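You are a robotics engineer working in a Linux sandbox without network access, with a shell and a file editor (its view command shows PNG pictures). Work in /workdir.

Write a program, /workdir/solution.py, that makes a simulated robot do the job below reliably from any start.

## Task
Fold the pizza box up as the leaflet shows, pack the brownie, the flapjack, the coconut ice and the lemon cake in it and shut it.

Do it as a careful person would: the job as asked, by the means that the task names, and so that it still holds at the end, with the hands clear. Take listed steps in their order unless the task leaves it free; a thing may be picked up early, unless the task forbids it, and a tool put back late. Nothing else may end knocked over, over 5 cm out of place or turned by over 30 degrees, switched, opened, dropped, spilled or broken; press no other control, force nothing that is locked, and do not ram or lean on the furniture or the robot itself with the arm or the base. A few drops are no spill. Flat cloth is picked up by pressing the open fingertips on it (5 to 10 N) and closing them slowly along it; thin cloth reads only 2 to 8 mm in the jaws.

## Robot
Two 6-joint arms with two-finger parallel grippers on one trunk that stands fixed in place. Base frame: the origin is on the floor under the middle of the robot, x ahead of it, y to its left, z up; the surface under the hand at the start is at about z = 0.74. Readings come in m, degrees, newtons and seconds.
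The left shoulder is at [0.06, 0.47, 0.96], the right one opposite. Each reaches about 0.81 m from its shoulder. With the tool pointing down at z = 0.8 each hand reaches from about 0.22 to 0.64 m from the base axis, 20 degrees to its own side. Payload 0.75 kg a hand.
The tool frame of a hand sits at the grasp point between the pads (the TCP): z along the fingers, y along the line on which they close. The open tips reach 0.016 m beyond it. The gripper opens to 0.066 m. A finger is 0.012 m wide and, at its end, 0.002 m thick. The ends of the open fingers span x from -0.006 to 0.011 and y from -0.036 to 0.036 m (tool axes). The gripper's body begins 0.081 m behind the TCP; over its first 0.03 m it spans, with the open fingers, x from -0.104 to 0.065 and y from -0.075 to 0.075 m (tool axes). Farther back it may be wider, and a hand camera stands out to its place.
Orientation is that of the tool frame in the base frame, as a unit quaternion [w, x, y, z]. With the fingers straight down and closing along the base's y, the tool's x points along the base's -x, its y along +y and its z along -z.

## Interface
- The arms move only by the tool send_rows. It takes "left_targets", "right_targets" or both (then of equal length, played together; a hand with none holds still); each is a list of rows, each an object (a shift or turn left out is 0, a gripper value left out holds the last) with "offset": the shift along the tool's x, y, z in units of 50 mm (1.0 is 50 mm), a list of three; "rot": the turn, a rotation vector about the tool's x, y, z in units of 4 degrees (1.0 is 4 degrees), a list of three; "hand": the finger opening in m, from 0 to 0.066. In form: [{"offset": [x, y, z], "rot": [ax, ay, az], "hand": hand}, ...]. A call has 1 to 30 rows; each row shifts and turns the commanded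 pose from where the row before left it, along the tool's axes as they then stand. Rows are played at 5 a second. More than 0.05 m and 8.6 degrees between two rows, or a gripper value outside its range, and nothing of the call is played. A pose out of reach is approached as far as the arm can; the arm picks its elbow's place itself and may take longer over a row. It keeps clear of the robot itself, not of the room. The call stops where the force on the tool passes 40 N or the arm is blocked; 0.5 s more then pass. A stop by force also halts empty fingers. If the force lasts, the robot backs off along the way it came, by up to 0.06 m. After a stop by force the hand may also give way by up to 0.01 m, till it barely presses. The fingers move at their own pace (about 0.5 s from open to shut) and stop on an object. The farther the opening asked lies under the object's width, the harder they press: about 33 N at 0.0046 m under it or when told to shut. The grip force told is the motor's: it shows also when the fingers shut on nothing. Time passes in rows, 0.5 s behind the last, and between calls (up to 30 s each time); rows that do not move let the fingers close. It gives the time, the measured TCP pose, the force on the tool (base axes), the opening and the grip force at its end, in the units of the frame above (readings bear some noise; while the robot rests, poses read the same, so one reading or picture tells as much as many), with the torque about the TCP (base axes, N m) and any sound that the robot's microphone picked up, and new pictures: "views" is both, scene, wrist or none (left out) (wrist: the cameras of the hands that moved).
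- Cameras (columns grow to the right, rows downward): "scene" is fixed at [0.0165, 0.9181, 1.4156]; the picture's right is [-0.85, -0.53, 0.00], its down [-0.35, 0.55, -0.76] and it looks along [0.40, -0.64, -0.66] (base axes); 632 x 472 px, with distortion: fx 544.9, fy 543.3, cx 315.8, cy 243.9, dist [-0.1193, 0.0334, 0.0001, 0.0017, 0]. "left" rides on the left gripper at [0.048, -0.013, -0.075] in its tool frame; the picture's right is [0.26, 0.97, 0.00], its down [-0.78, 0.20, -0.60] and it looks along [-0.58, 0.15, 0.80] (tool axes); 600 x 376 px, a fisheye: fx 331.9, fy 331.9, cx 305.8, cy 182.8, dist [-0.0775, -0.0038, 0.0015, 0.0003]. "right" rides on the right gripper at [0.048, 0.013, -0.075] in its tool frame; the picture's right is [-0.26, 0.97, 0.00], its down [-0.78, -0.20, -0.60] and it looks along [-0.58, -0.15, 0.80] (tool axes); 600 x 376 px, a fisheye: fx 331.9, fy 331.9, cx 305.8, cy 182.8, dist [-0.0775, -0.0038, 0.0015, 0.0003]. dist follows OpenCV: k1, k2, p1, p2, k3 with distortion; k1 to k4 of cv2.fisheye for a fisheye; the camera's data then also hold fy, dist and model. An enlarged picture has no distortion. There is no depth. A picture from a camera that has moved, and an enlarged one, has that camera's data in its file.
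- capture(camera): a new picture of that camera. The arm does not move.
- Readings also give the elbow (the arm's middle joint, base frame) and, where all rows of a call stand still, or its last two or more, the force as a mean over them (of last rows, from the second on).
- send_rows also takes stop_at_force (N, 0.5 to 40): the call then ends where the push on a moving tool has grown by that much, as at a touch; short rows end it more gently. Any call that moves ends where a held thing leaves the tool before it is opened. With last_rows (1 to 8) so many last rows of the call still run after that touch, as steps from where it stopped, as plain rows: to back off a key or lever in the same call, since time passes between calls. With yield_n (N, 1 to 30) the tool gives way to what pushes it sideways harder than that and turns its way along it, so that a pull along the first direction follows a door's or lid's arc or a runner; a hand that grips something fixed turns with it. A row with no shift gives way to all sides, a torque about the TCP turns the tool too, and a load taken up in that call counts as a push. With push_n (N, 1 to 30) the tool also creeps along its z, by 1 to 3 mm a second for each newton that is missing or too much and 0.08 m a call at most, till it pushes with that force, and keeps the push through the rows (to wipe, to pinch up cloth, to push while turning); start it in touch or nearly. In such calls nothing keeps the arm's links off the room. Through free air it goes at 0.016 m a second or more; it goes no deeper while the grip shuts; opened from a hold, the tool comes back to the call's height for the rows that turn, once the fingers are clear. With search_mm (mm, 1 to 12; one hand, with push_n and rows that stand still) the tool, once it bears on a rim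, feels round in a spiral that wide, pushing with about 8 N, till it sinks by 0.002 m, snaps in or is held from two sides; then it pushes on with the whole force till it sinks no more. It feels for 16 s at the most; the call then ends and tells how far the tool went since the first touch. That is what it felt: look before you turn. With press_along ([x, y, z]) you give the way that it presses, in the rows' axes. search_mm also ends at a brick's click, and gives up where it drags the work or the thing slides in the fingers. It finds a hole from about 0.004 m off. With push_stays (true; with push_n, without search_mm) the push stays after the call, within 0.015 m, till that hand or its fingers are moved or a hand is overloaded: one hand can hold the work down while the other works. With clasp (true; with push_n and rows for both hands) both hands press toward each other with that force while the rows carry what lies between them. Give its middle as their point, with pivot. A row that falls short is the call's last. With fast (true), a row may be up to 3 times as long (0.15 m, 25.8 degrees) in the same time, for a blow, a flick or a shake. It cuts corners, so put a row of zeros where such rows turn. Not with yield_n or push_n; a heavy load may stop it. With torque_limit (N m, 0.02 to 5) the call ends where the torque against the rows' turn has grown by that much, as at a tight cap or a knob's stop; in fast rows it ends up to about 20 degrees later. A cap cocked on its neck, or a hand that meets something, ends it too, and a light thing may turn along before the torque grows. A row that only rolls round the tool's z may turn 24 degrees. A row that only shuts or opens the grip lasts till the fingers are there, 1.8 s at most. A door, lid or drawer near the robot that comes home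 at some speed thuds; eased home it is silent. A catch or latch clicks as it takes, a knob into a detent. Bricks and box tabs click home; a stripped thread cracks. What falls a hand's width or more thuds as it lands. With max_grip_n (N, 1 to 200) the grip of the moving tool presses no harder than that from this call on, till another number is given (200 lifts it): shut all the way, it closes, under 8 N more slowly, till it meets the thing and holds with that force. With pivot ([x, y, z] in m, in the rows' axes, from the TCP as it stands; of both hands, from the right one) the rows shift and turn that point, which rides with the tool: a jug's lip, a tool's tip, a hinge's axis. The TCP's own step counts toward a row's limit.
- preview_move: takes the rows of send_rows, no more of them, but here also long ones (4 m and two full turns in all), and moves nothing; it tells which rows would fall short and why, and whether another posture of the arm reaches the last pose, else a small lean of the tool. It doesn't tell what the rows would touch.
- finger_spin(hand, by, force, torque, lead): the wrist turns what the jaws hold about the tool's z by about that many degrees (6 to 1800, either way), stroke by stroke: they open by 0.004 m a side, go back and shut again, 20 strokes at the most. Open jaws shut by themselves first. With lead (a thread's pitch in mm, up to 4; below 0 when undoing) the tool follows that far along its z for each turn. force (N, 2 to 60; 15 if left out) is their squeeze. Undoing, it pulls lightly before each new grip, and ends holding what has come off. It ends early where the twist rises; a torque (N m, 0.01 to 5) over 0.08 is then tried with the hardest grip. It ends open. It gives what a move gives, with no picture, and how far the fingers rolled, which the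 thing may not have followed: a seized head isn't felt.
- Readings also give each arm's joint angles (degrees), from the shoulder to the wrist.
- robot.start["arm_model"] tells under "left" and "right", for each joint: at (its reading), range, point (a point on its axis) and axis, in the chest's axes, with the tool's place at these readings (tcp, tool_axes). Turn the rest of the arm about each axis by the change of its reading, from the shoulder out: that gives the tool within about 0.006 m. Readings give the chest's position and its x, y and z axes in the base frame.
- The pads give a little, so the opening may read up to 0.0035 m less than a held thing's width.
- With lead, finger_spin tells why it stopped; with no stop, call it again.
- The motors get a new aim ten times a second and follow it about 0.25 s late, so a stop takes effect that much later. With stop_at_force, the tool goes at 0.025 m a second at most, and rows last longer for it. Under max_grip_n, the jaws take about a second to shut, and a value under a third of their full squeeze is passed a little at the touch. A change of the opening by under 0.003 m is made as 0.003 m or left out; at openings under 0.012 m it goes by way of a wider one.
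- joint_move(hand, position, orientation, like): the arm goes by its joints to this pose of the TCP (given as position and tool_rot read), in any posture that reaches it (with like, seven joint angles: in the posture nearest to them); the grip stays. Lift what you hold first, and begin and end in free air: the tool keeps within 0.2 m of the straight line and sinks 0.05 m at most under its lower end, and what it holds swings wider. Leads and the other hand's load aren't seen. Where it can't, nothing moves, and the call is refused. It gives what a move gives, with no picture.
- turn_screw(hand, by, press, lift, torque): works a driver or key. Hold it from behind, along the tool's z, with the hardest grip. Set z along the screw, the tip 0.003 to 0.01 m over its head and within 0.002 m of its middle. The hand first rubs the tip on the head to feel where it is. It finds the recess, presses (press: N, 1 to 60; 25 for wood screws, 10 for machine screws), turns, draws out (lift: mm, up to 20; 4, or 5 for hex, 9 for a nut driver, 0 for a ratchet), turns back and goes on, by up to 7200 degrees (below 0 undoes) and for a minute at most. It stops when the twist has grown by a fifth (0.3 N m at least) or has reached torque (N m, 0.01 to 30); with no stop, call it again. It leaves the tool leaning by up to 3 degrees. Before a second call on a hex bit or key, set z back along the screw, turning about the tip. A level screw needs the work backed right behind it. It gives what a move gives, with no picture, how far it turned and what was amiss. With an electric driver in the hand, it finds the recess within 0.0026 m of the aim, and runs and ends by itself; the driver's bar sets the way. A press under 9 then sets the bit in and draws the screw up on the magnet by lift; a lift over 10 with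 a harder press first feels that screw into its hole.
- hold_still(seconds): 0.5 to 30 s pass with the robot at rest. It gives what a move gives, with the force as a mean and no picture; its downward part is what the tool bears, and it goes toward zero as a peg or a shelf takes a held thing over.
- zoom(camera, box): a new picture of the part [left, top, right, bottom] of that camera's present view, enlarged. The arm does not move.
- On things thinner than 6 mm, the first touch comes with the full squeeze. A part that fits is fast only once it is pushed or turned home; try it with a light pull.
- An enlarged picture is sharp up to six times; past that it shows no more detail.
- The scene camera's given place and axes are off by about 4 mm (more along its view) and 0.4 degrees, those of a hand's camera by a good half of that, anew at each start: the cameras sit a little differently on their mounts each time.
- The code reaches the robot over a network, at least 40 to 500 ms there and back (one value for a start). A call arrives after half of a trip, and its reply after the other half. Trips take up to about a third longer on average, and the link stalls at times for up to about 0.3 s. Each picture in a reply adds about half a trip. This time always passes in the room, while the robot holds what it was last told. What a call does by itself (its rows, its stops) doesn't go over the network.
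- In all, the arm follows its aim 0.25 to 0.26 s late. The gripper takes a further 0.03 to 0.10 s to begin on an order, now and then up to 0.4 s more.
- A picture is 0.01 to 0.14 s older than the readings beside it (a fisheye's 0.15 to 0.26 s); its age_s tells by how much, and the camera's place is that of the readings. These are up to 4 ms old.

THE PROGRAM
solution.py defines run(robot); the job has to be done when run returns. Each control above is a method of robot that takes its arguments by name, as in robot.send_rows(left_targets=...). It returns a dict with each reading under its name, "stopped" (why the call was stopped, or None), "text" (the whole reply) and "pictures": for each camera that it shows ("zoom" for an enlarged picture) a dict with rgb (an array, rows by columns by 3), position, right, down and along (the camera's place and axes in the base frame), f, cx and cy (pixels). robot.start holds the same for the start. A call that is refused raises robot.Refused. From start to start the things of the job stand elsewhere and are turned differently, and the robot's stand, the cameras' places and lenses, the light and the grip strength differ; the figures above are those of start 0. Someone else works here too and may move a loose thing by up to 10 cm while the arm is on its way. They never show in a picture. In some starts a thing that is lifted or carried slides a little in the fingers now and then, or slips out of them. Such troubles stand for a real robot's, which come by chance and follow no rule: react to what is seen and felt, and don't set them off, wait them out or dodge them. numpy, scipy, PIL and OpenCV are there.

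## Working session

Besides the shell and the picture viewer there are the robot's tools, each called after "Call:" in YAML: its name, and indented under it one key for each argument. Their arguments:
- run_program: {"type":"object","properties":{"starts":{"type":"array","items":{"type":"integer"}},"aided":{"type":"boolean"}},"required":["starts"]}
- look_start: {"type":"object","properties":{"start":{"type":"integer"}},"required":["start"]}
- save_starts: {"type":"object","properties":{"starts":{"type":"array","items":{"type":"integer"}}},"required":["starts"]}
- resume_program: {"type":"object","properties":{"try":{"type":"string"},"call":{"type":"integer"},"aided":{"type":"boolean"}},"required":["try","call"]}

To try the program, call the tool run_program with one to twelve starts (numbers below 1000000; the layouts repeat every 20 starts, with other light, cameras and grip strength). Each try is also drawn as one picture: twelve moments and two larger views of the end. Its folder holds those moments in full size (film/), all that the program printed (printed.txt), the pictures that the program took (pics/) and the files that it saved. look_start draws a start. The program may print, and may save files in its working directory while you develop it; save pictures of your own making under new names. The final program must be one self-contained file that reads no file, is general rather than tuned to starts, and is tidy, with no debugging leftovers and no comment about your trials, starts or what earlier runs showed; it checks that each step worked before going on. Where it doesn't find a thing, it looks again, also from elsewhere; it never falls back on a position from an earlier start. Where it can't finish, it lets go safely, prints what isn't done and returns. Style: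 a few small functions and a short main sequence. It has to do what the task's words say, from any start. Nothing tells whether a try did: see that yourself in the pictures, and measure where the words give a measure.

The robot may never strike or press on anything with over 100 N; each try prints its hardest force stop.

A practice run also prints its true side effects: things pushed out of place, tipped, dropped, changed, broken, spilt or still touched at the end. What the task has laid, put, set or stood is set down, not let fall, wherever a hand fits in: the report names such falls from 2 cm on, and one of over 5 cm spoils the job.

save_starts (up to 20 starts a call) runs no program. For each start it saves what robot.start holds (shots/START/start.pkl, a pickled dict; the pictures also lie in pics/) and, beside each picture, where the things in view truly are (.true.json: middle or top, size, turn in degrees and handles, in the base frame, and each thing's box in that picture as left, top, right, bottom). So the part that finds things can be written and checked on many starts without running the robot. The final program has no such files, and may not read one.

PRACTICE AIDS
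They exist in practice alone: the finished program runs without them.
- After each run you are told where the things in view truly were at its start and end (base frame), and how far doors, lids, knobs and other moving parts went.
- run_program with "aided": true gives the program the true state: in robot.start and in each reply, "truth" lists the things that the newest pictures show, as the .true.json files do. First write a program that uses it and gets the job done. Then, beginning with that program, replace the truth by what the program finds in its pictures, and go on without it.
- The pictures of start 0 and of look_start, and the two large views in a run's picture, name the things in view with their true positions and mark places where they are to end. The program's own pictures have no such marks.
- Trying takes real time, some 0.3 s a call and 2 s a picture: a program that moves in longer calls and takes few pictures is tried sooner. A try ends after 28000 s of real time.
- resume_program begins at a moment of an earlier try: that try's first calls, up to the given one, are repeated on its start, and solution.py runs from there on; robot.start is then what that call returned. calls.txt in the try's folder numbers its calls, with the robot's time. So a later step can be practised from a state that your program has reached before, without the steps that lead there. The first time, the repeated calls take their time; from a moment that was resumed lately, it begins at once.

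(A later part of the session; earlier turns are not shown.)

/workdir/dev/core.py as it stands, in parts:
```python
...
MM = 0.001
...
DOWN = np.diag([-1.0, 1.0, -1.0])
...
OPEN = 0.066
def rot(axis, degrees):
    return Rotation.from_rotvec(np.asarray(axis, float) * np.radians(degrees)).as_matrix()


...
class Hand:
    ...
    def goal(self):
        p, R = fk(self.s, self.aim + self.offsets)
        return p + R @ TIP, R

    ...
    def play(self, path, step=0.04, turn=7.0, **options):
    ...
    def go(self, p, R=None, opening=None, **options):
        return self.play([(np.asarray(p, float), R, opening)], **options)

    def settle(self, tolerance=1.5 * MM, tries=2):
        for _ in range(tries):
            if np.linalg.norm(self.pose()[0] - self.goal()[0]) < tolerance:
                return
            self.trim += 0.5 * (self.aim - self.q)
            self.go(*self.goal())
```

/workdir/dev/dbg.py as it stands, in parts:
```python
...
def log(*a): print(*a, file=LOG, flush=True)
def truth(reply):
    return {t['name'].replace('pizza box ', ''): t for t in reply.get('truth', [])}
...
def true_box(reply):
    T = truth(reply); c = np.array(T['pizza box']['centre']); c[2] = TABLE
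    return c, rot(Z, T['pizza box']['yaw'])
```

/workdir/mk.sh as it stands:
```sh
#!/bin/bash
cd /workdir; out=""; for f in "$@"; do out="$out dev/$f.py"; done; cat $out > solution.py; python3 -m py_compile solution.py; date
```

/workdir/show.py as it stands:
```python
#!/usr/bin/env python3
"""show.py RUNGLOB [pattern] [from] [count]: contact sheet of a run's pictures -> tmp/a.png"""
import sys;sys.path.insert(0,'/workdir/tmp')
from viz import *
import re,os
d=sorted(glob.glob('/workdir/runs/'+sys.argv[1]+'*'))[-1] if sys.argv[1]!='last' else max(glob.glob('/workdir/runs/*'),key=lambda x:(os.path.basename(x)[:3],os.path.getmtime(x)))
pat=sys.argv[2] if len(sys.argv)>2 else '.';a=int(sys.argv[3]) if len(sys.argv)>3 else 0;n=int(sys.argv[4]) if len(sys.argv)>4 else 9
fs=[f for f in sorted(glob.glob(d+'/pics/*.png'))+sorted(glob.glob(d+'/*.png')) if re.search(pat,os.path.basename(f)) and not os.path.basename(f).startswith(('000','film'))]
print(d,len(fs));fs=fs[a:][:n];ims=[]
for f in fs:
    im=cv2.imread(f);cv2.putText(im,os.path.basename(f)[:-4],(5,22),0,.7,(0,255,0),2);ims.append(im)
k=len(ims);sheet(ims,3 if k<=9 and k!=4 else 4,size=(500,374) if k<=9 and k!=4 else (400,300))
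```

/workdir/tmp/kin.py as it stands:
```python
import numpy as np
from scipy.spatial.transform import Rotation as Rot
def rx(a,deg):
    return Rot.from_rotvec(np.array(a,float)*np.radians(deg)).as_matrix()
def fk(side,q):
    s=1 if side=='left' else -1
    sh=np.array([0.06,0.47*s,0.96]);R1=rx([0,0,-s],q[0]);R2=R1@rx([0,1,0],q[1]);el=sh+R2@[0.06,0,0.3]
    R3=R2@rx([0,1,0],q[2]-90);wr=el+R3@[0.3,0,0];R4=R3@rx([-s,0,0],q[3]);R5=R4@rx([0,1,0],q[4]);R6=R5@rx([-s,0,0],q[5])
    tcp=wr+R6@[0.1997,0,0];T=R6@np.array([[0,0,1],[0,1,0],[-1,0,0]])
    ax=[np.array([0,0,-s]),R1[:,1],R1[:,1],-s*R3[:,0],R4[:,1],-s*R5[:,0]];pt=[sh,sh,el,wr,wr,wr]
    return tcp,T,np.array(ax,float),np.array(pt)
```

View /workdir/start0/pics/000_scene.png

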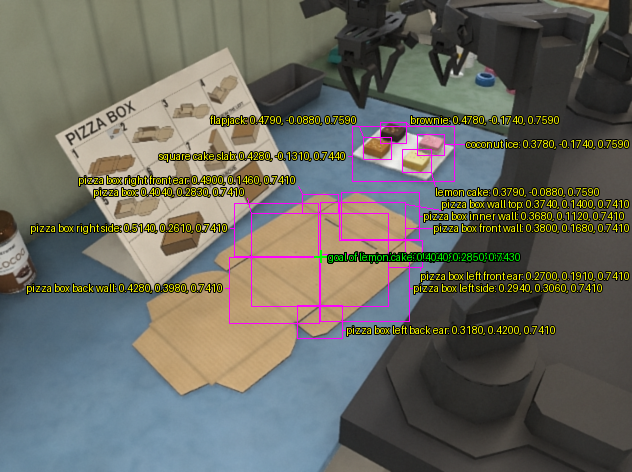

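```bash
cd /workdir && ls pics runs/011_start18 runs/002_start4/pics runs/003_start0/pics && cat runs/011_start18/log.txt | cut -c1-220 && cat tmp/viz.py tmp/pnp.py && cat shots/0/pics/000_scene.true.json | head -150
```

```text
pics:

runs/002_start4/pics:
000_left.json
000_left.png
000_right.json
000_right.png
000_scene.json
000_scene.png
001_zoom.json
001_zoom.png
002_zoom.json
002_zoom.png
003_zoom.json
003_zoom.png
004_zoom.json
004_zoom.png
005_zoom.json
005_zoom.png
006_zoom.json
006_zoom.png
007_zoom.json
007_zoom.png
008_zoom.json
008_zoom.png
009_zoom.json
009_zoom.png
010_zoom.json
010_zoom.png
011_zoom.json
011_zoom.png

runs/003_start0/pics:
000_left.json
000_left.png
000_right.json
000_right.png
000_scene.json
000_scene.png
001_zoom.json
001_zoom.png
002_zoom.json
002_zoom.png
003_zoom.json
003_zoom.png
004_zoom.json
004_zoom.png
005_zoom.json
005_zoom.png
006_zoom.json
006_zoom.png
007_zoom.json
007_zoom.png
008_zoom.json
008_zoom.png
009_zoom.json
009_zoom.png
010_zoom.json
010_zoom.png
011_zoom.json
011_zoom.png
012_zoom.json
012_zoom.png
013_zoom.json
013_zoom.png
014_zoom.json
014_zoom.png
015_zoom.json
015_zoom.png
016_zoom.json
016_zoom.png
017_zoom.json
017_zoom.png
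018_zoom.json
018_zoom.png
019_zoom.json
019_zoom.png
020_zoom.json
020_zoom.png
021_zoom.json
021_zoom.png
022_zoom.json
022_zoom.png
023_zoom.json
023_zoom.png
024_zoom.json
024_zoom.png
025_zoom.json
025_zoom.png

runs/011_start18:
calls.txt
film
film.png
log.txt
pics
printed.txt
rec.pkl
solution.py
l 3.2 aim [557 298  60] e [-2.6 -1.7 -6.2] F [-4  1  0] g0.0/21  box 392,191,0 y3 
l 4.2 aim [557 298   5] e [-3.3 -2.8 -5.1] F [0 0 1] g0.0/20  box 392,191,0 y3 
l 5.0 aim [557 298  -8] e [-2.9 -2.7  6.8] F [-12   4  20] g0.0/20  box 392,191,0 y3 
l 5.8 aim [561 298  -8] e [-6.8 -2.8  6.7] F [-19   7  21] g0.0/20  box 392,191,0 y3 
l 6.9 aim [553 298  -8] e [ 0.9 -2.5  7. ] F [-1  1 11] g0.0/20  box 392,191,0 y3 
l 7.7 aim [557 302  -8] e [-2.8 -6.7  6.9] F [-12   3  14] g0.0/20  box 392,191,0 y3 
l 8.5 aim [558 294  -8] e [-3.   1.3  6.8] F [-15   7  20] g0.0/20  box 392,191,0 y3 
l 9.3 aim [557 298 -12] e [-2.7 -2.7 10.7] F [-14   4  25] g0.0/20  box 392,191,0 y3 
l 10.1 aim [557 298  -4] e [-3.  -2.6  3. ] F [-3  1  9] g0.0/20  box 392,191,0 y3 
l 10.8 aim [557 298  -8] e [-2.8 -2.6  7.1] F [-13   6  18] g0.0/21  box 392,191,0 y3 
l 11.6 aim [557 298  -8] e [-2.7 -2.7  7. ] F [-5  1 12] g0.0/20  box 392,191,0 y3 
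l 12.4 aim [557 298  -8] e [-2.7 -2.8  7. ] F [-12   4  15] g0.0/20  box 392,191,0 y3 
l 13.2 aim [557 298  -8] e [-2.6 -2.7  6.9] F [-6  2 12] g0.0/20  box 392,191,0 y3 
l 14.0 aim [557 298  -8] e [-1.7 -2.7  7. ] F [-11   4  14] g0.0/20  box 392,191,0 y3 
l 15.0 aim [557 298  -8] e [-2.3 -2.7  6.9] F [-12   3  15] g0.0/21  box 392,191,0 y3 
l 16.0 aim [557 298  60] e [-2.4 -2.8 -7.9] F [-1  1 -1] g0.0/20  box 392,191,0 y3 
--- 12 -7 -2.5
l 18.1 aim [283 186  38] e [-0.5 -2.6  0.3] F [ 2 -3 -1] g66.1/0  box 392,191,0 y3 
l 18.9 aim [283 186   2] e [-2.5 -1.2  0.1] F [0 0 0] g66.1/0  box 392,191,0 y3 
l 19.7 aim [289 187   2] e [-1.2  0.1  0.2] F [-1  2  1] g66.1/0  box 392,191,1 y3 
l 20.5 aim [288 186  -8] e [ 0.2  0.3 10. ] F [-8 12 28] g66.1/0  box 392,191,0 y3 
l 26.1 aim [288 186  -8] e [ 0.3 -0.2 10. ] F [-9 13 31] g65.1/12  box 392,191,0 y3 
l 27.0 aim [295 187  13] e [ -4.1  -3.8 -10.2] F [ 1  0 -1] g66.1/0 L=1 box 395,188,0 y3 stopped in row 2 (left hand): the force on the tool passed its limit at 40 N (the readings are from after the 
l 27.8 aim [291 183   2] e [0.1 0.1 0. ] F [1 0 0] g66.1/0 L=1 box 395,188,0 y3 
l 28.7 aim [291 183  32] e [-0.4  0.7  0.1] F [ 0  0 -1] g66.1/0 L=1 box 395,188,0 y3 
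--- 16 -9 -2.5
l 29.5 aim [286 183  38] e [ 0.2  2.7 -0.7] F [ 2 -2 -1] g66.1/0 L=1 box 395,188,0 y3 
l 30.3 aim [286 183   2] e [-1.8  1.5  0.6] F [1 0 0] g66.1/0 L=1 box 395,188,0 y3 
l 31.1 aim [292 184   2] e [-7.4  1.  -0.3] F [-5  4  7] g66.1/0 L=1 box 395,188,0 y3 
l 32.2 aim [291 183 -10] e [-5.7  0.6 12.4] F [-1  0  4] g65.8/0 L=1 box 395,188,0 y3 stopped in row 1 (left hand): the force on the tool passed its limit at 42 N (the readings are from after the 
l 34.0 aim [285 184   2] e [-1.2 -0.7  0.6] F [-2  0  4] g42.3/8 L=2 box 400,188,0 y3 
l 35.8 aim [290 184  16] e [-0.9 -0.7  0.2] F [-2  1  4] g39.2/0  box 400,187,0 y3 
l 36.6 aim [290 184  16] e [-0.9 -0.7  0.2] F [-2  1  4] g39.2/0  box 400,187,0 y3 
l 37.9 aim [290 184  46] e [-1.5 -1.3 -3.2] F [ 2 -3 -1] g66.1/0  box 405,187,0 y3 
l 49.3 aim [290 184  46] e [-1.5 -0.5 -2.2] F [ 2 -1 -1] g66.1/0  box 405,187,0 y3 
import numpy as np,cv2,json,glob
HALF=[(0,-198),(30,-198),(32,-201),(64,-201),(66,-198),(82,-198),(84.5,-149.3),(84.5,-142.6),(88.5,-142.6),(88.5,-97),(86.5,-91.6),(86.5,-88.3),(90,-88.3),(90,-147.5),(126,-147.5),(136.5,-127),(136.5,-88.3),(138,-88.3),(138,88.3),(136.5,88.3),(136.5,127),(126,147.5),(90,147.5),(90,88.3),(87,88.3),(87,143),(83,143),(83,150),(91,151.5),(99,156),(108,166),(117,179),(126,196),(126,293),(83,309),(83,316),(78,316),(66.5,358.5),(0,358.5)]
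OUT=np.array(HALF+[(-u,v) for u,v in HALF[::-1]])/1000
def project(p,P):
    d=np.asarray(P)-p['position'];x=d@np.array(p['right']);y=d@np.array(p['down']);z=d@np.array(p['along'])
    k=p.get('dist');m=p.get('model')
    if m=='fisheye':
        r=np.hypot(x,y)+1e-12;t=np.arctan2(r,z);t2=t*t;s=t*(1+t2*(k[0]+t2*(k[1]+t2*(k[2]+t2*k[3]))))/r;a,b=x*s,y*s
    else:
        a,b=x/z,y/z
        if m=='radial':
            r2=a*a+b*b;s=1+r2*(k[0]+r2*(k[1]+r2*k[4]))
            a,b=a*s+2*k[2]*a*b+k[3]*(r2+2*a*a),b*s+k[2]*(r2+2*b*b)+2*k[3]*a*b
    return np.stack([a*p['f']+p['cx'],b*p.get('fy',p['f'])+p['cy']],-1)
def load(fn):
    p=json.load(open(fn.replace('.png','.json')));p={k:(np.array(v) if isinstance(v,list) else v) for k,v in p.items()};p['rgb']=cv2.imread(fn)[:,:,::-1].copy();return p
def dense(poly,step=0.003):
    out=[]
    for a,b in zip(poly[:-1],poly[1:]):
        n=max(1,int(np.linalg.norm(b-a)/step));out+=[a+(b-a)*i/n for i in range(n)]
    return np.array(out)
def world(uv,c,yaw,z=0.743):
    a=np.radians(yaw);return np.stack([c[0]+np.cos(a)*uv[:,0]-np.sin(a)*uv[:,1],c[1]+np.sin(a)*uv[:,0]+np.cos(a)*uv[:,1],np.full(len(uv),z)],-1)
def overlay(p,P,col=(0,0,255),im=None):
    im=p['rgb'][:,:,::-1].copy() if im is None else im
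    for x,y in project(p,P):
        if 0<=x<im.shape[1] and 0<=y<im.shape[0]: im[int(y+.5)%im.shape[0],int(x+.5)%im.shape[1]]=col
    return im
def sheet(ims,cols=3,fn='tmp/a.png',size=None):
    h=max(i.shape[0] for i in ims);w=max(i.shape[1] for i in ims)
    if size: w,h=size;ims=[cv2.resize(i,None,fx=min(w/i.shape[1],h/i.shape[0]),fy=min(w/i.shape[1],h/i.shape[0]),interpolation=cv2.INTER_AREA) for i in ims]
    rows=(len(ims)+cols-1)//cols;S=np.zeros((rows*h,cols*w,3),'u1')
    for k,i in enumerate(ims): i=i[:h,:w];S[k//cols*h:k//cols*h+i.shape[0],k%cols*w:k%cols*w+i.shape[1]]=i
    cv2.imwrite(fn,S)
import sys;sys.path.insert(0,'tmp')
from viz import *
import pickle
from scipy.spatial.transform import Rotation as Rot
from scipy.ndimage import map_coordinates as mc
np.set_printoptions(suppress=True,linewidth=200,precision=1)
def q2R(q): return Rot.from_quat([q[1],q[2],q[3],q[0]]).as_matrix()
def segs(poly,step=0.004,trim=0.003):
    P=[];N=[]
    for a,b in zip(poly[:-1],poly[1:]):
        L=np.linalg.norm(b-a)
        if L<0.008: continue
        t=(b-a)/L;n=np.array([t[1],-t[0]])
        for s in np.arange(trim,L-trim,step): P.append(a+t*s);N.append(n)
    return np.array(P),np.array(N)
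P2,N2=segs(OUT)
keep=np.array([cv2.pointPolygonTest(OUT.astype('f4'),tuple((p+0.005*n).astype(float)),False)<0 for p,n in zip(P2,N2)])
P2,N2=P2[keep],N2[keep]
def moved(p,x,piv):
    R=Rot.from_rotvec(x[3:]).as_matrix();q=dict(p)
    q['position']=piv+R@(p['position']-piv)+x[:3]
    for k in ('right','down','along'): q[k]=R@p[k]
    return q
def fit(p,c,yaw,piv,x=None,prior=True):
    rgb=p['rgb'].astype('f4');rgb=cv2.GaussianBlur(rgb,(0,0),0.7)
    s=(rgb[...,0]-rgb[...,2]);lum=rgb.max(-1)
    P=world(P2,c,yaw);Q=world(P2+N2*0.001,c,yaw);x=np.zeros(6) if x is None else x
    for rng in (40,30,20,12,6,4,3,3):
        cam=moved(p,x,piv);a=project(cam,P);b=project(cam,Q);T=project(cam,world(P2+N2[:,::-1]*[0.001,-0.001],c,yaw))-a
        n=np.stack([T[:,1],-T[:,0]],1);n/=np.linalg.norm(n,axis=1)[:,None];n*=np.sign(((b-a)*n).sum(1))[:,None]
        ts=np.arange(-rng-3,rng+3.1,0.5);xy=a[:,None]+ts[None,:,None]*n[:,None]
        S=mc(s,[xy[...,1],xy[...,0]],order=1,cval=np.nan);Lm=mc(lum,[xy[...,1],xy[...,0]],order=1,cval=0)
        g=S[:,4:-8]-S[:,8:-4];ok=(S[:,:-12]>25)&(S[:,12:]<0.3*S[:,:-12]-10)&(Lm[:,12:]>70)
        g=np.where(ok,np.nan_to_num(g),0);i=g.argmax(1);r=np.arange(len(i));good=(g[r,i]>15)&(i>0)&(i<g.shape[1]-1)
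        i=np.clip(i,1,g.shape[1]-2);gg=np.nan_to_num(S[:,4:-8]-S[:,8:-4]);den=gg[r,i-1]-2*gg[r,i]+gg[r,i+1]
        d=ts[6:-6][i]+0.5*np.clip(0.5*(gg[r,i-1]-gg[r,i+1])/np.where(den<0,den,-1e9),-1,1)
        J=np.stack([((project(moved(p,x+e*1e-4,piv),P)-a)*n).sum(1)/1e-4 for e in np.eye(6)],1)[good];d=d[good]
        dx=np.zeros(6);W0=np.diag(1/np.array([.02]*3+[.1]*3)**2)*rng
        for it in range(10):
            e=d-J@dx;w=1/(1+(e/max(0.6,rng/6))**2);H=J.T@(J*w[:,None])+W0
            dx=np.linalg.solve(H,J.T@(w*d)-W0@x)
        x=x+dx
    return x,good.sum(),np.median(abs(e)) if len(e) else 9,np.sqrt(np.diag(np.linalg.inv(H)))
if __name__=='__main__':
  for st in (18,4,13):
    D=pickle.load(open(f'runs/005_start{st}/cal.pkl','rb'));T={t['name']:t for t in D[0]['truth']}
    c=T['pizza box']['centre'];v=np.array(T['pizza box back wall']['pivot'])-T['pizza box inner wall']['pivot'];yaw=np.degrees(np.arctan2(-v[0],v[1]))
    ims=[];print('start',st,yaw)
    for r in D[1:]:
        side=list(r['pictures'])[0];p=r['pictures'][side];R=q2R(r[side+'_tool_rot']);tcp=np.array(r[side+'_position'])
        x,n,e,sd=fit(p,c,yaw,tcp)
        print(side[0],np.round(np.array(r[side+'_joint angles'])[[0,1,3,4,5,6]]).astype(int),'dp',x[:3]*1000,'dr',np.degrees(x[3:]),'| tool',R.T@x[:3]*1000,np.degrees(R.T@x[3:]),n,round(e,2),'sd',np.array([sd[:3].max()*1000,np.degrees(sd[3:].max())]))
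        ims.append(overlay(moved(p,x,tcp),world(dense(OUT),c,yaw)))
    if st==18: sheet(ims,5,size=(380,238))
{"time_s": 0.0, "things": [{"name": "pizza box", "centre": [0.404, 0.283, 0.741], "size": [0.173, 0.183, 0.003], "yaw": -12.0, "tilt": 0, "foot_top_z": [0.74, 0.743], "box": [251, 213, 388, 306]}, {"name": "brownie", "centre": [0.478, -0.174, 0.759], "size": [0.048, 0.048, 0.022], "yaw": -91.0, "tilt": 0, "foot_top_z": [0.748, 0.769], "box": [380, 122, 406, 143]}, {"name": "pizza box inside", "top": [0.404, 0.285, 0.743], "size": [0.146, 0.146], "yaw": -12.0}, {"name": "flapjack", "centre": [0.479, -0.088, 0.759], "size": [0.048, 0.048, 0.022], "yaw": -89.0, "tilt": 0, "foot_top_z": [0.748, 0.769], "box": [363, 137, 391, 159]}, {"name": "coconut ice", "centre": [0.378, -0.174, 0.759], "size": [0.048, 0.048, 0.022], "yaw": -87.0, "tilt": 0, "foot_top_z": [0.748, 0.769], "box": [417, 134, 444, 155]}, {"name": "lemon cake", "centre": [0.379, -0.088, 0.759], "size": [0.048, 0.048, 0.022], "yaw": -90.0, "tilt": 0, "foot_top_z": [0.748, 0.769], "box": [402, 149, 431, 172]}, {"name": "square cake slab", "centre": [0.428, -0.131, 0.744], "size": [0.165, 0.19, 0.008], "yaw": -90.0, "tilt": 0, "foot_top_z": [0.74, 0.748], "box": [352, 126, 454, 181]}, {"name": "pizza box inner wall", "centre": [0.368, 0.112, 0.741], "handles": [[0.365, 0.096, 0.741]], "moves": "turns", "axis": [-0.98, 0.2, 0.0], "pivot": [0.374, 0.137, 0.741], "now": 0.0, "shut_open": [90.0, 0.0], "box": [341, 192, 419, 239]}, {"name": "pizza box front wall", "centre": [0.38, 0.168, 0.741], "moves": "turns", "axis": [-0.98, 0.2, 0.0], "pivot": [0.385, 0.194, 0.741], "now": -0.0, "shut_open": [90.0, 0.0], "box": [320, 202, 405, 254]}, {"name": "pizza box wall top", "centre": [0.374, 0.14, 0.741], "moves":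 "turns", "axis": [-0.98, 0.2, 0.0], "pivot": [0.375, 0.144, 0.741], "now": -0.0, "shut_open": [90.0, 0.0], "box": [339, 202, 405, 240]}, {"name": "pizza box left front ear", "centre": [0.27, 0.191, 0.741], "handles": [[0.276, 0.167, 0.741]], "moves": "turns", "axis": [-0.98, 0.2, 0.0], "pivot": [0.276, 0.22, 0.741], "now": -0.0, "shut_open": [90.0, 0.0], "box": [388, 240, 422, 267]}, {"name": "pizza box left side", "centre": [0.294, 0.306, 0.741], "moves": "turns", "axis": [0.2, 0.98, 0.0], "pivot": [0.319, 0.301, 0.741], "now": 0.0, "shut_open": [90.0, 0.0], "box": [320, 254, 409, 321]}, {"name": "pizza box right front ear", "centre": [0.49, 0.146, 0.741], "handles": [[0.481, 0.124, 0.741]], "moves": "turns", "axis": [-0.98, 0.2, 0.0], "pivot": [0.496, 0.174, 0.741], "now": -0.0, "shut_open": [90.0, 0.0], "box": [302, 194, 338, 213]}, {"name": "pizza box right side", "centre": [0.514, 0.261, 0.741], "moves": "turns", "axis": [-0.2, -0.98, 0.0], "pivot": [0.489, 0.266, 0.741], "now": 0.0, "shut_open": [90.0, 0.0], "box": [234, 203, 318, 256]}, {"name": "pizza box back wall", "centre": [0.428, 0.398, 0.741], "moves": "turns", "axis": [0.98, -0.2, 0.0], "pivot": [0.422, 0.373, 0.741], "now": -0.0, "shut_open": [90.0, 0.0], "box": [229, 257, 319, 323]}, {"name": "pizza box left back ear", "centre": [0.318, 0.42, 0.741], "handles": [[0.332, 0.44, 0.741]], "moves": "turns", "axis": [0.98, -0.2, 0.0], "pivot": [0.311, 0.393, 0.741], "now": 0.0, "shut_open": [90.0, 0.0], "box": [297, 305, 342, 338]}]}
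```

```bash
cd /workdir && ./show.py 003 zoom 0 12
```

```text
/workdir/runs/003_start0 25
```

View /workdir/tmp/a.png

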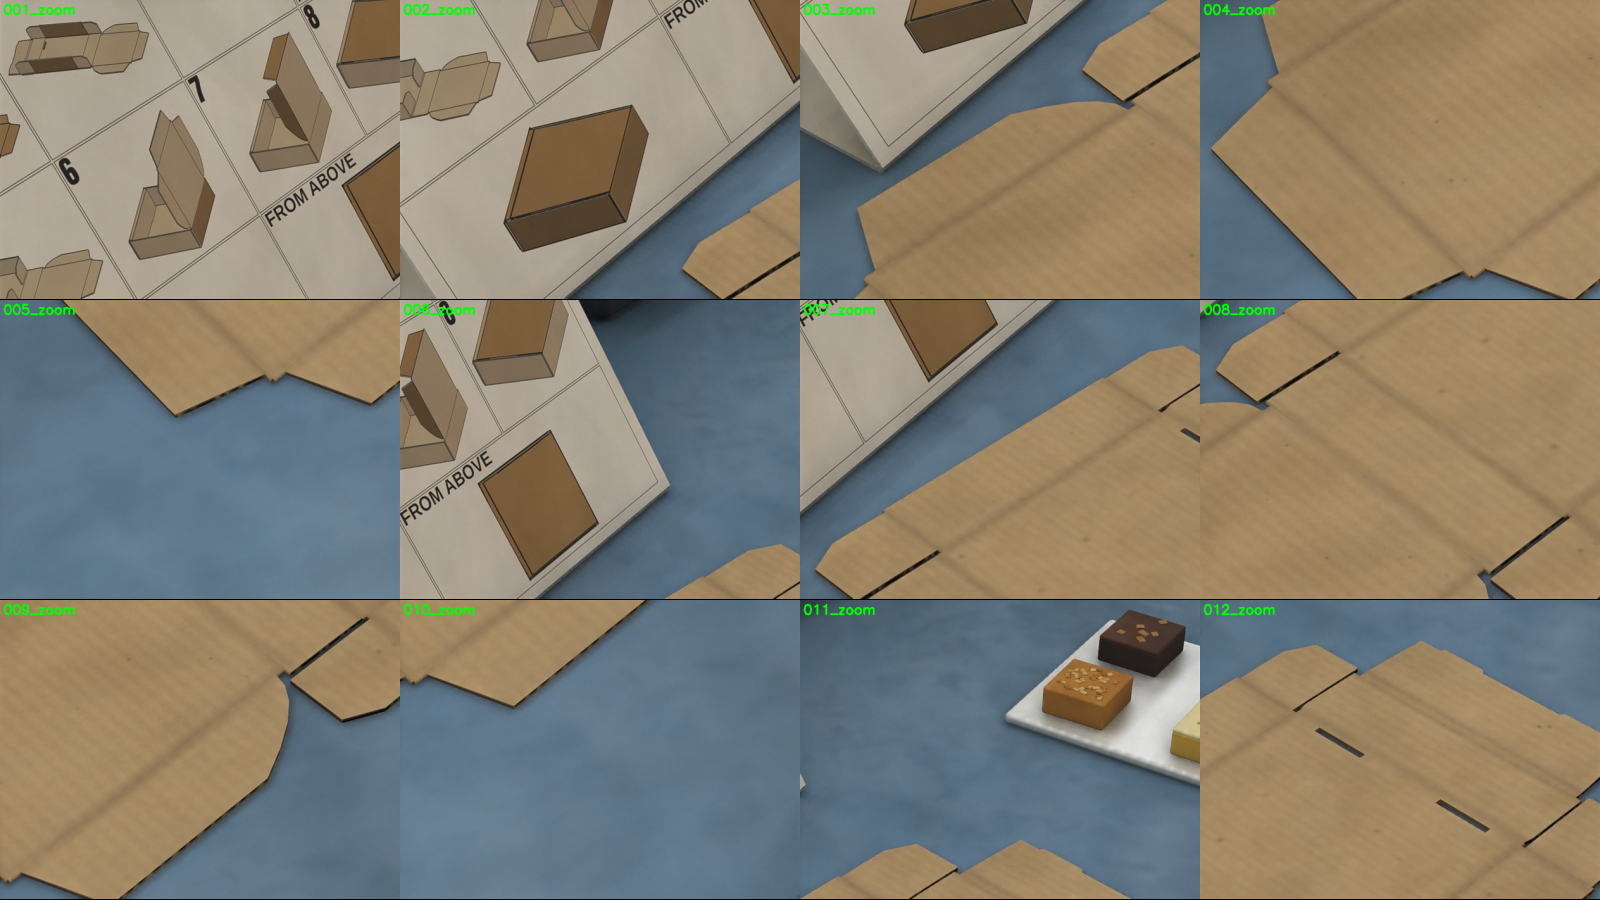

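```bash
cd /workdir && cat runs/010_start18/log.txt | cut -c1-150 | head -60; tail -25 runs/010_start18/solution.py; cat tmp/jfit.py
```

```text
l 2.3 aim [449  10  53] e [-44.1 -11.1  97.8] F [-1  1  0] g0.0/21  box 392,191,0 y3  left hand out of reach, approached as far as the arm can: row 8 
l 3.5 aim [450   9   5] e [-46.2  -7.1  85.7] F [ 4 -7 -1] g0.0/20  box 392,191,0 y3 
l 4.7 aim [450   9  -7] e [-44.9  -6.2  88.1] F [ 4 -6  0] g0.0/20  box 392,191,0 y3 
l 6.0 aim [452  11  -6] e [-46.8  -5.4  85.8] F [ 4 -6 -1] g0.0/20  box 392,191,0 y3 
l 7.2 aim [448   7  -7] e [-38.7  -7.9  98.6] F [-4  5  0] g0.0/20  box 392,191,0 y3 
l 8.2 aim [451  10  -7] e [-46.5  -5.6  86.7] F [ 4 -7 -1] g0.0/20  box 392,191,0 y3 
l 9.4 aim [448   7  -6] e [-39.4  -7.9  99.1] F [-5  6  1] g0.0/21  box 392,191,0 y3 
l 10.6 aim [450   9 -10] e [-44.1  -5.2  86.7] F [ 5 -6 -1] g0.0/20  box 392,191,0 y3 
l 11.8 aim [450   9  -3] e [-41.4  -4.7  96. ] F [-1  1 -2] g0.0/21  box 392,191,0 y3 
l 13.1 aim [446  14  -6] e [-41.7 -10.  103.7] F [-4  5  0] g0.0/20  box 392,191,0 y3 
l 14.5 aim [453   4  -7] e [-41.1  -3.4  92.4] F [ 3 -5  0] g0.0/20  box 392,191,0 y3 
l 15.5 aim [446  12  -6] e [-44.1  -8.7  92.9] F [ 1 -2 -1] g0.0/20  box 392,191,0 y3 
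l 16.7 aim [453   5  -7] e [-38.7  -4.4 104.2] F [-4  6  0] g0.0/20  box 392,191,0 y3 
l 17.7 aim [450   9  -7] e [-44.3  -6.9  92.2] F [ 6 -7  0] g0.0/20  box 392,191,0 y3 
l 18.9 aim [450   9  -7] e [-43.7  -6.6  92.2] F [ 4 -6  0] g0.0/21  box 392,191,0 y3 
l 20.1 aim [449  10  53] e [-41.   -8.5 107.7] F [-2  2  0] g0.0/20  box 392,191,0 y3 
--- 12 -7 -2.5
l 22.2 aim [283 186  38] e [-113.9 -144.6  101.6] F [ 2 -3  1] g66.1/0  box 392,191,0 y3 
l 23.2 aim [283 186   2] e [-116.8 -141.2  104.4] F [ 0 -1  1] g66.1/0  box 392,191,0 y3 
l 23.9 aim [289 187   2] e [-115.1 -135.4  100.3] F [ 0 -4 -1] g66.1/0  box 392,191,0 y3 
l 24.7 aim [288 186  -8] e [-113.9 -138.   107.5] F [0 0 1] g66.1/0  box 392,191,0 y3 
l 27.2 aim [288 186  -8] e [-112.9 -138.2  106.6] F [1 0 1] g38.8/0  box 392,191,0 y3 
l 29.0 aim [292 187   4] e [-113.9 -135.8  106. ] F [ 0 -1  1] g38.8/0  box 392,191,0 y3 
l 29.8 aim [292 187   4] e [-114.8 -135.7  105.8] F [-1  0  1] g38.8/0  box 392,191,0 y3 
l 30.7 aim [292 187  34] e [-118.5 -128.8  100.3] F [ 1  0 -1] g66.1/0  box 392,191,0 y3 
--- 16 -9 -2.5
l 32.5 aim [283 186  38] e [-114.  -139.3  109.1] F [-1  4  0] g66.1/0  box 392,191,0 y3 
l 33.3 aim [283 186   2] e [-115.9 -142.1  107.7] F [1 0 0] g66.1/0  box 392,191,0 y3 
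l 34.0 aim [289 187   2] e [-115.9 -137.5  103.4] F [ 0 -1  1] g66.1/0  box 392,191,0 y3 
l 34.8 aim [288 186 -10] e [-112.8 -138.7  109.4] F [0 0 1] g66.1/0  box 392,191,0 y3 
l 37.0 aim [288 186 -10] e [-112.1 -138.2  106.7] F [0 0 0] g38.8/0  box 392,191,0 y3 
l 38.8 aim [292 187   2] e [-113.7 -135.4  105.3] F [ 1 -1  2] g38.8/0  box 392,191,0 y3 
l 39.6 aim [292 187   2] e [-114.9 -135.5  105.6] F [ 0 -1  1] g38.8/0  box 392,191,0 y3 
l 41.0 aim [292 187  32] e [-117.7 -129.1   99.1] F [ 0  0 -2] g66.1/0  box 392,191,0 y3 
l 52.3 aim [292 187  32] e [-117.2 -131.   101.8] F [ 1  0 -1] g66.1/0  box 392,191,0 y3 
    B=rot(Z,2.5);R0=B@rot(Z,-90)@DOWN
    def pose(lean,inner,gap):   # lean>0: hand leans toward +u; inner = finger at +u
        R=rot(B[:,1],lean)@R0
        return inner-R[:,1]*gap/2,R
    L.reply=robot.start
    c,_=true_box(L.reply);W=lambda u,v,z:c+B@np.array([u,v,z])*MM
    L.go(W(100,-250,60),R0,opening=0);L.go(W(100,-250,5));L.go(W(100,-250,-8))
    for d in ((4,0,-8),(-4,0,-8),(0,4,-8),(0,-4,-8),(0,0,-12),(0,0,-4)):
        L.go(W(100+d[0],-250+d[1],d[2]))
    for ax,a in ((X,2),(X,-2),(Y,2),(Y,-2),(Z,5),(Z,-5)): L.go(W(100,-250,-8),rot(ax,a)@R0)
    L.go(W(100,-250,60),R0)
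    for grip,z,l0 in ((12,-7,-2.5),(16,-9,-2.5)):
        log('---',grip,z,l0)
        c,_=true_box(L.reply);W=lambda u,v,z:c+B@np.array([u,v,z])*MM
        L.go(*pose(-3,W(-76,0,40),OPEN),opening=OPEN,max_grip_n=200)
        L.go(*pose(-3,W(-76,0,4),OPEN))
        L.go(*pose(-3,W(-70,0,4),OPEN))
        L.go(*pose(l0,W(-71,0,z),OPEN))
        L.go(*L.goal(),opening=0.04,max_grip_n=grip)
        p,R=L.goal();inner=p+R[:,1]*L.gap/2
        L.play([pose(lean,inner,L.gap)+(None,) for lean in (3,9,16,23,30,37)])
        L.go(*L.goal(),views='both')
        L.go(L.goal()[0]+0.03*Z,opening=OPEN,max_grip_n=200)
        if truth(L.reply)['left side']['now']>3: break
    robot.hold_still(seconds=10);L.go(*L.goal())
import sys;sys.path.insert(0,'tmp')
from pnp import *
from kin import *
import pnp
def fitH(p,c,yaw,piv):
    x,n,e,sd=fit(p,c,yaw,piv)
    P=world(P2,c,yaw);cam=moved(p,x,piv);a=project(cam,P)
    return x,sd
for st in (18,4,13):
    D=pickle.load(open(f'runs/005_start{st}/cal.pkl','rb'));T={t['name']:t for t in D[0]['truth']}
    c=T['pizza box']['centre'];v=np.array(T['pizza box back wall']['pivot'])-T['pizza box inner wall']['pivot'];yaw=np.degrees(np.arctan2(-v[0],v[1]))
    A=[];b=[];W=[];Q=[]
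    for r in D[1:19]:
        side='left';p=r['pictures'][side];R=q2R(r[side+'_tool_rot']);tcp=np.array(r[side+'_position'])
        q=np.array(r[side+'_joint angles'])[[0,1,3,4,5,6]];t,Tm,ax,pt=fk(side,q)
        assert np.linalg.norm(t-tcp)<0.002 and abs(Tm-R).max()<0.01,(t-tcp,Tm,R)
        x,sd=fitH(p,c,yaw,tcp)
        Jq=np.vstack([np.cross(ax,tcp-pt).T,ax.T]);Jm=np.block([[R,np.zeros((3,3))],[np.zeros((3,3)),R]]);Jb=np.zeros((6,3));Jb[0,0]=Jb[1,1]=Jb[5,2]=1;Jb[:3,2]=np.cross([0,0,1],tcp-c)
        A.append(np.hstack([Jq,Jm,Jb]));b.append(x);W.append(1/np.hypot(sd,[0.0007]*3+[0.002]*3));Q.append(q)
    A=np.vstack(A);b=np.hstack(b);W=np.hstack(W);pr=np.diag(1/np.array([.05]*6+[.003]*3+[.005]*3+[.0005,.0005,.003]))
    s=np.linalg.lstsq(np.vstack([A*W[:,None],pr]),np.r_[b*W,np.zeros(15)],rcond=None)[0]
    print(st,'dq',np.degrees(s[:6]),'mount',s[6:9]*1000,np.degrees(s[9:12]))
    for q,e in zip(Q,(b-A@s).reshape(-1,6)): print(np.round(q).astype(int),e[:3]*1000,np.degrees(e[3:]))
```

```bash
cd /workdir && cat > dev/e1.py <<'EOF'
def run(robot):
    L=Hand(robot,'left');L.offsets=np.array([1,.3,-.2,-2.8,-.2,-.4])
    L.reply=robot.start
    B=rot(Z,2.5)
    def frame(u,v,ang):
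        c,_=true_box(L.reply);E=B@rot(Z,ang)
        return c+B@np.array([u,v,0])*MM,E
    def pose(F,lean,gap,d,z,flip=-90):
        O,E=F
        R=E@rot(Y,lean)@rot(Z,flip)@DOWN;y=E@rot(Y,lean)@X
        return O+E@np.array([d,0,z+2*max(0,np.sin(np.radians(lean)))])*MM-y*gap*MM/2,R
    w=51.5
    for d,z,grip,l0 in ((12,-2.5,12,-2),(12,-3,20,-2.5),(12,-4,30,-3)):
        F=frame(-86.5,0,0)
        log('---',d,z,grip)
        L.go(*pose(F,l0,66,d-3,40),opening=OPEN,max_grip_n=200)
        L.go(*pose(F,l0,66,d-3,5))
        L.settle()
        L.go(*pose(F,l0,66,d,z))
        L.go(*pose(F,l0,w+d,d,z),opening=0.045,max_grip_n=grip)
        path=[]
        for th in (8,17,26,35,44,52):
            a,b=d+w*np.cos(np.radians(th)),w*np.sin(np.radians(th))
            path.append(pose(F,np.degrees(np.arctan2(b,a))+l0,np.hypot(a,b),d,z)+(None,))
        L.play(path,turn=8,views='both')
        L.go(*pose(F,40,66,d,z),opening=OPEN,max_grip_n=200)
        L.go(*pose(F,0,66,d,z),views='both')
        if truth(L.reply)['left side']['now']>10: break
        L.go(*pose(F,0,66,d,40))
    for g in (58,50,42,34,26,18):
        L.go(*pose(F,0,g,d,z),opening=g*MM,max_grip_n=20)
    L.go(*L.goal(),views='both')
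    for lean in (10,20,30):
        L.go(*pose(F,lean,18,d,z))
    L.go(*L.goal(),views='both')
    L.go(*pose(F,0,50,d,z),opening=.05)
    L.go(*pose(F,0,50,d+10,70),views='both')
EOF
./mk.sh core dbg e1
```

```text
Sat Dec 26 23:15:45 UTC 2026
```

Call:
run_program:
  starts: [18]
  aided: true

```text
start 18: the program ran to its end; ended at 36 s after 30 calls; force stops 1, the hardest at 40 N; side effects: none; picture: runs/012_start18/film.png
truly, at the start (base frame, m): pizza box middle [0.392, 0.191, 0.741], turned 3.0 degrees; brownie middle [0.499, -0.299, 0.759], turned -117.0 degrees; pizza box inside top [0.392, 0.192, 0.743], turned 3.0 degrees; flapjack middle [0.537, -0.222, 0.759], turned -115.0 degrees; coconut ice middle [0.409, -0.255, 0.759], turned -113.0 degrees; lemon cake middle [0.448, -0.178, 0.759], turned -116.0 degrees; pizza box left front ear middle [0.285, 0.068, 0.741], turned to -0.0 degrees (shut 90.0, open 0.0); square cake slab middle [0.473, -0.238, 0.744], turned -116.0 degrees; pizza box front wall middle [0.397, 0.074, 0.741], turned to -0.0 degrees (shut 90.0, open 0.0); pizza box wall top middle [0.398, 0.045, 0.741], turned to -0.0 degrees (shut 90.0, open 0.0); pizza box left side middle [0.28, 0.186, 0.741], turned to 0.0 degrees (shut 90.0, open 0.0); pizza box inner wall middle [0.399, 0.016, 0.741], turned to 0.0 degrees (shut 90.0, open 0.0); pizza box right front ear middle [0.509, 0.078, 0.741], turned to -0.0 degrees (shut 90.0, open 0.0); pizza box left back ear middle [0.275, 0.302, 0.741], turned to 0.0 degrees (shut 90.0, open 0.0); pizza box right side middle [0.504, 0.196, 0.741], turned to 0.0 degrees (shut 90.0, open 0.0); pizza box back wall middle [0.386, 0.308, 0.741], turned to -0.0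 degrees (shut 90.0, open 0.0)
truly, at the end (base frame, m): pizza box middle [0.426, 0.179, 0.741], turned 3.0 degrees; brownie middle [0.499, -0.299, 0.759], turned -117.0 degrees; pizza box inside top [0.426, 0.181, 0.743], turned 3.0 degrees; flapjack middle [0.537, -0.222, 0.759], turned -115.0 degrees; coconut ice middle [0.409, -0.255, 0.759], turned -113.0 degrees; lemon cake middle [0.448, -0.178, 0.759], turned -116.0 degrees; pizza box left side middle [0.316, 0.174, 0.751], turned to 20.7 degrees (shut 90.0, open 0.0); pizza box left back ear middle [0.31, 0.29, 0.751], turned to 0.1 degrees (shut 90.0, open 0.0); pizza box left front ear middle [0.322, 0.056, 0.751], turned to 0.3 degrees (shut 90.0, open 0.0); pizza box back wall middle [0.421, 0.296, 0.742], turned to 0.1 degrees (shut 90.0, open 0.0); pizza box front wall middle [0.432, 0.062, 0.742], turned to 0.6 degrees (shut 90.0, open 0.0); pizza box wall top middle [0.433, 0.033, 0.742], turned to -0.1 degrees (shut 90.0, open 0.0); pizza box inner wall middle [0.435, 0.005, 0.742], turned to -0.0 degrees (shut 90.0, open 0.0); pizza box left lid wing middle [0.313, 0.406, 0.742], turned to 0.0 degrees (shut 90.0, open 0.0); pizza box right side middle [0.538, 0.184, 0.742], turned to 0.0 degrees (shut 90.0, open 0.0); pizza box lid middle [0.415, 0.408, 0.742], turned to -0.2 degrees (shut 90.0, open 0.0)
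truly, parts that move: pizza box left front ear turns from 90 (shut) to 0 (open) degrees: -0 at the start, -0 to 0.3 on the way, 0.3 at the end; pizza box front wall turns from 90 (shut) to 0 (open) degrees: -0 at the start, -0 to 0.6 on the way, 0.6 at the end; pizza box wall top turns from 90 (shut) to 0 (open) degrees: -0 at the start, -0.1 to -0 on the way, -0.1 at the end; pizza box left side turns from 90 (shut) to 0 (open) degrees: 0 at the start, 0 to 48.4 on the way, 20.7 at the end; pizza box inner wall turns from 90 (shut) to 0 (open) degrees: 0 at the start, 0 to 0 on the way, -0 at the end; pizza box right front ear turns from 90 (shut) to 0 (open) degrees: -0 at the start, -0 to 0.3 on the way, 0.3 at the end; pizza box left back ear turns from 90 (shut) to 0 (open) degrees: 0 at the start, 0 to 0.2 on the way, 0.1 at the end; pizza box right side turns from 90 (shut) to 0 (open) degrees: 0 at the start, 0 to 0 on the way, 0 at the end
```

```bash
cd /workdir && cat > lg.sh <<'EOF'
#!/bin/bash
# lg.sh [start] : log of the newest run
n=$(ls /workdir/runs | tail -1 | cut -c1-3)
for d in /workdir/runs/${n}_start${1:-*}; do echo "== $d"; cut -c1-${W:-170} $d/log.txt | tail -n +${F:-1} | head -${N:-80}; done
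EOF
chmod +x lg.sh; ./lg.sh; ./show.py last . 0 12
```

```text
== /workdir/runs/012_start18
--- 12 -2.5 12
l 3.3 aim [282 186  39] e [-0.1 -1.6 -0.6] F [ 0 -1  0] g66.1/0  box 392,191,0 y3 
l 4.1 aim [282 186   4] e [ 0.  -1.   0.4] F [ 0 -1  1] g66.1/0  box 392,191,0 y3 
l 4.8 aim [285 186  -4] e [-0.3 -2.3  5.3] F [-6  6 16] g65.1/0  box 394,189,0 y3 
l 6.1 aim [286 186  -4] e [ 1.4 -2.7  5.4] F [-6  6 16] g59.2/10  box 394,188,0 y3 
l 8.0 aim [295 187  18] e [-0.7 -1.4  0.7] F [-1  3  2] g45.1/0 L=1 box 392,188,0 y2 
l 9.4 aim [292 187  20] e [-1.  -3.3  4.9] F [2 0 5] g64.8/0 L=1 box 396,186,0 y2 
l 11.1 aim [285 186  -2] e [-1.2 -5.   5.7] F [-3  0  7] g65.5/0 L=1 box 397,186,0 y3 
l 12.2 aim [285 186  40] e [-2.7 -1.3 -1. ] F [0 0 0] g65.8/0 L=1 box 397,186,0 y3 
--- 12 -3 20
l 13.0 aim [287 181  39] e [-0.1 -1.5  1.4] F [0 0 0] g65.8/0 L=1 box 397,186,0 y3 
l 13.8 aim [287 181   4] e [-1.3 -1.5  1.2] F [1 0 1] g65.8/0 L=1 box 397,186,0 y3 
l 14.6 aim [287 181   4] e [-1.4 -1.5  0.2] F [ 1 -1  1] g65.8/0 L=1 box 397,186,0 y3 
l 15.4 aim [287 181   4] e [-1.   1.2 -0.9] F [0 0 1] g65.8/0 L=1 box 397,186,0 y3 
l 16.1 aim [290 181  -4] e [-3.8  1.1  6. ] F [-10   9  24] g66.1/0 L=1 box 398,186,0 y3 
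l 17.2 aim [291 181  -4] e [ 0.5 -2.5  6. ] F [-7  4 18] g55.6/16 L=1 box 400,183,0 y3 
l 19.0 aim [300 182  18] e [-1.4 -3.4  1.9] F [-3  0  6] g47.6/7 L=44 box 404,183,0 y3 
l 19.9 aim [297 182  19] e [-1.3 -4.3  5.1] F [ 1 -2  6] g64.8/0 L=16 box 407,182,0 y3 
l 21.7 aim [290 181  -3] e [-0.4 -5.3  6. ] F [-2  0  9] g65.1/0 L=16 box 408,182,0 y3 
l 23.1 aim [294 181  -3] e [-1.5 -5.6  5.7] F [-6  2  7] g57.7/0 L=16 box 407,181,0 y3 
l 24.5 aim [298 182  -3] e [-2.1 -5.1  6.1] F [-6  4 14] g48.6/0 L=16 box 406,181,0 y3 
l 25.8 aim [302 182  -3] e [-3.4 -6.2  6.1] F [-8  3 16] g46.2/17 L=17 box 408,180,0 y3 
l 26.5 aim [306 182  -3] e [-3.1 -7.2  5.9] F [-7  3 15] g45.8/16 L=17 box 413,179,0 y3 
l 27.3 aim [310 182  -3] e [-2.8 -7.9  6.3] F [-7  3 14] g45.5/15 L=17 box 417,179,0 y3 
l 28.6 aim [314 182  -3] e [ 0.  -8.1  7.2] F [-5  1 14] g42.3/18 L=18 box 425,179,0 y3 
l 29.4 aim [314 182  -3] e [ 0.  -8.1  7.2] F [-4  1 14] g42.3/18 L=18 box 425,179,0 y3 
l 30.5 aim [314 182  -1] e [ 0.7 -8.   9.6] F [-5  3 18] g42.0/17 L=28 box 425,179,0 y3 
l 31.5 aim [314 182   1] e [ 2.  -7.9 11.9] F [-6  3 20] g42.0/17 L=38 box 425,179,0 y3 
l 32.5 aim [315 182   2] e [ 3.5 -7.8 13.8] F [-3  2 22] g42.0/17 L=48 box 425,179,0 y3 
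l 33.3 aim [315 182   2] e [ 3.6 -7.8 13.9] F [-3  2 22] g42.0/18 L=48 box 425,179,0 y3 
l 34.2 aim [298 182  -3] e [20.2 -7.  19. ] F [0 0 2] g50.0/0 L=21 F=1 box 426,179,0 y3 stopped in row 2 (left hand): the force on the tool passed its limit at 40 N (the 
l 35.8 aim [308 182  70] e [-0.2  0.2 -0.9] F [ 1 -2 -1] g50.0/0 L=21 F=1 box 426,179,0 y3 
/workdir/runs/012_start18 14
```

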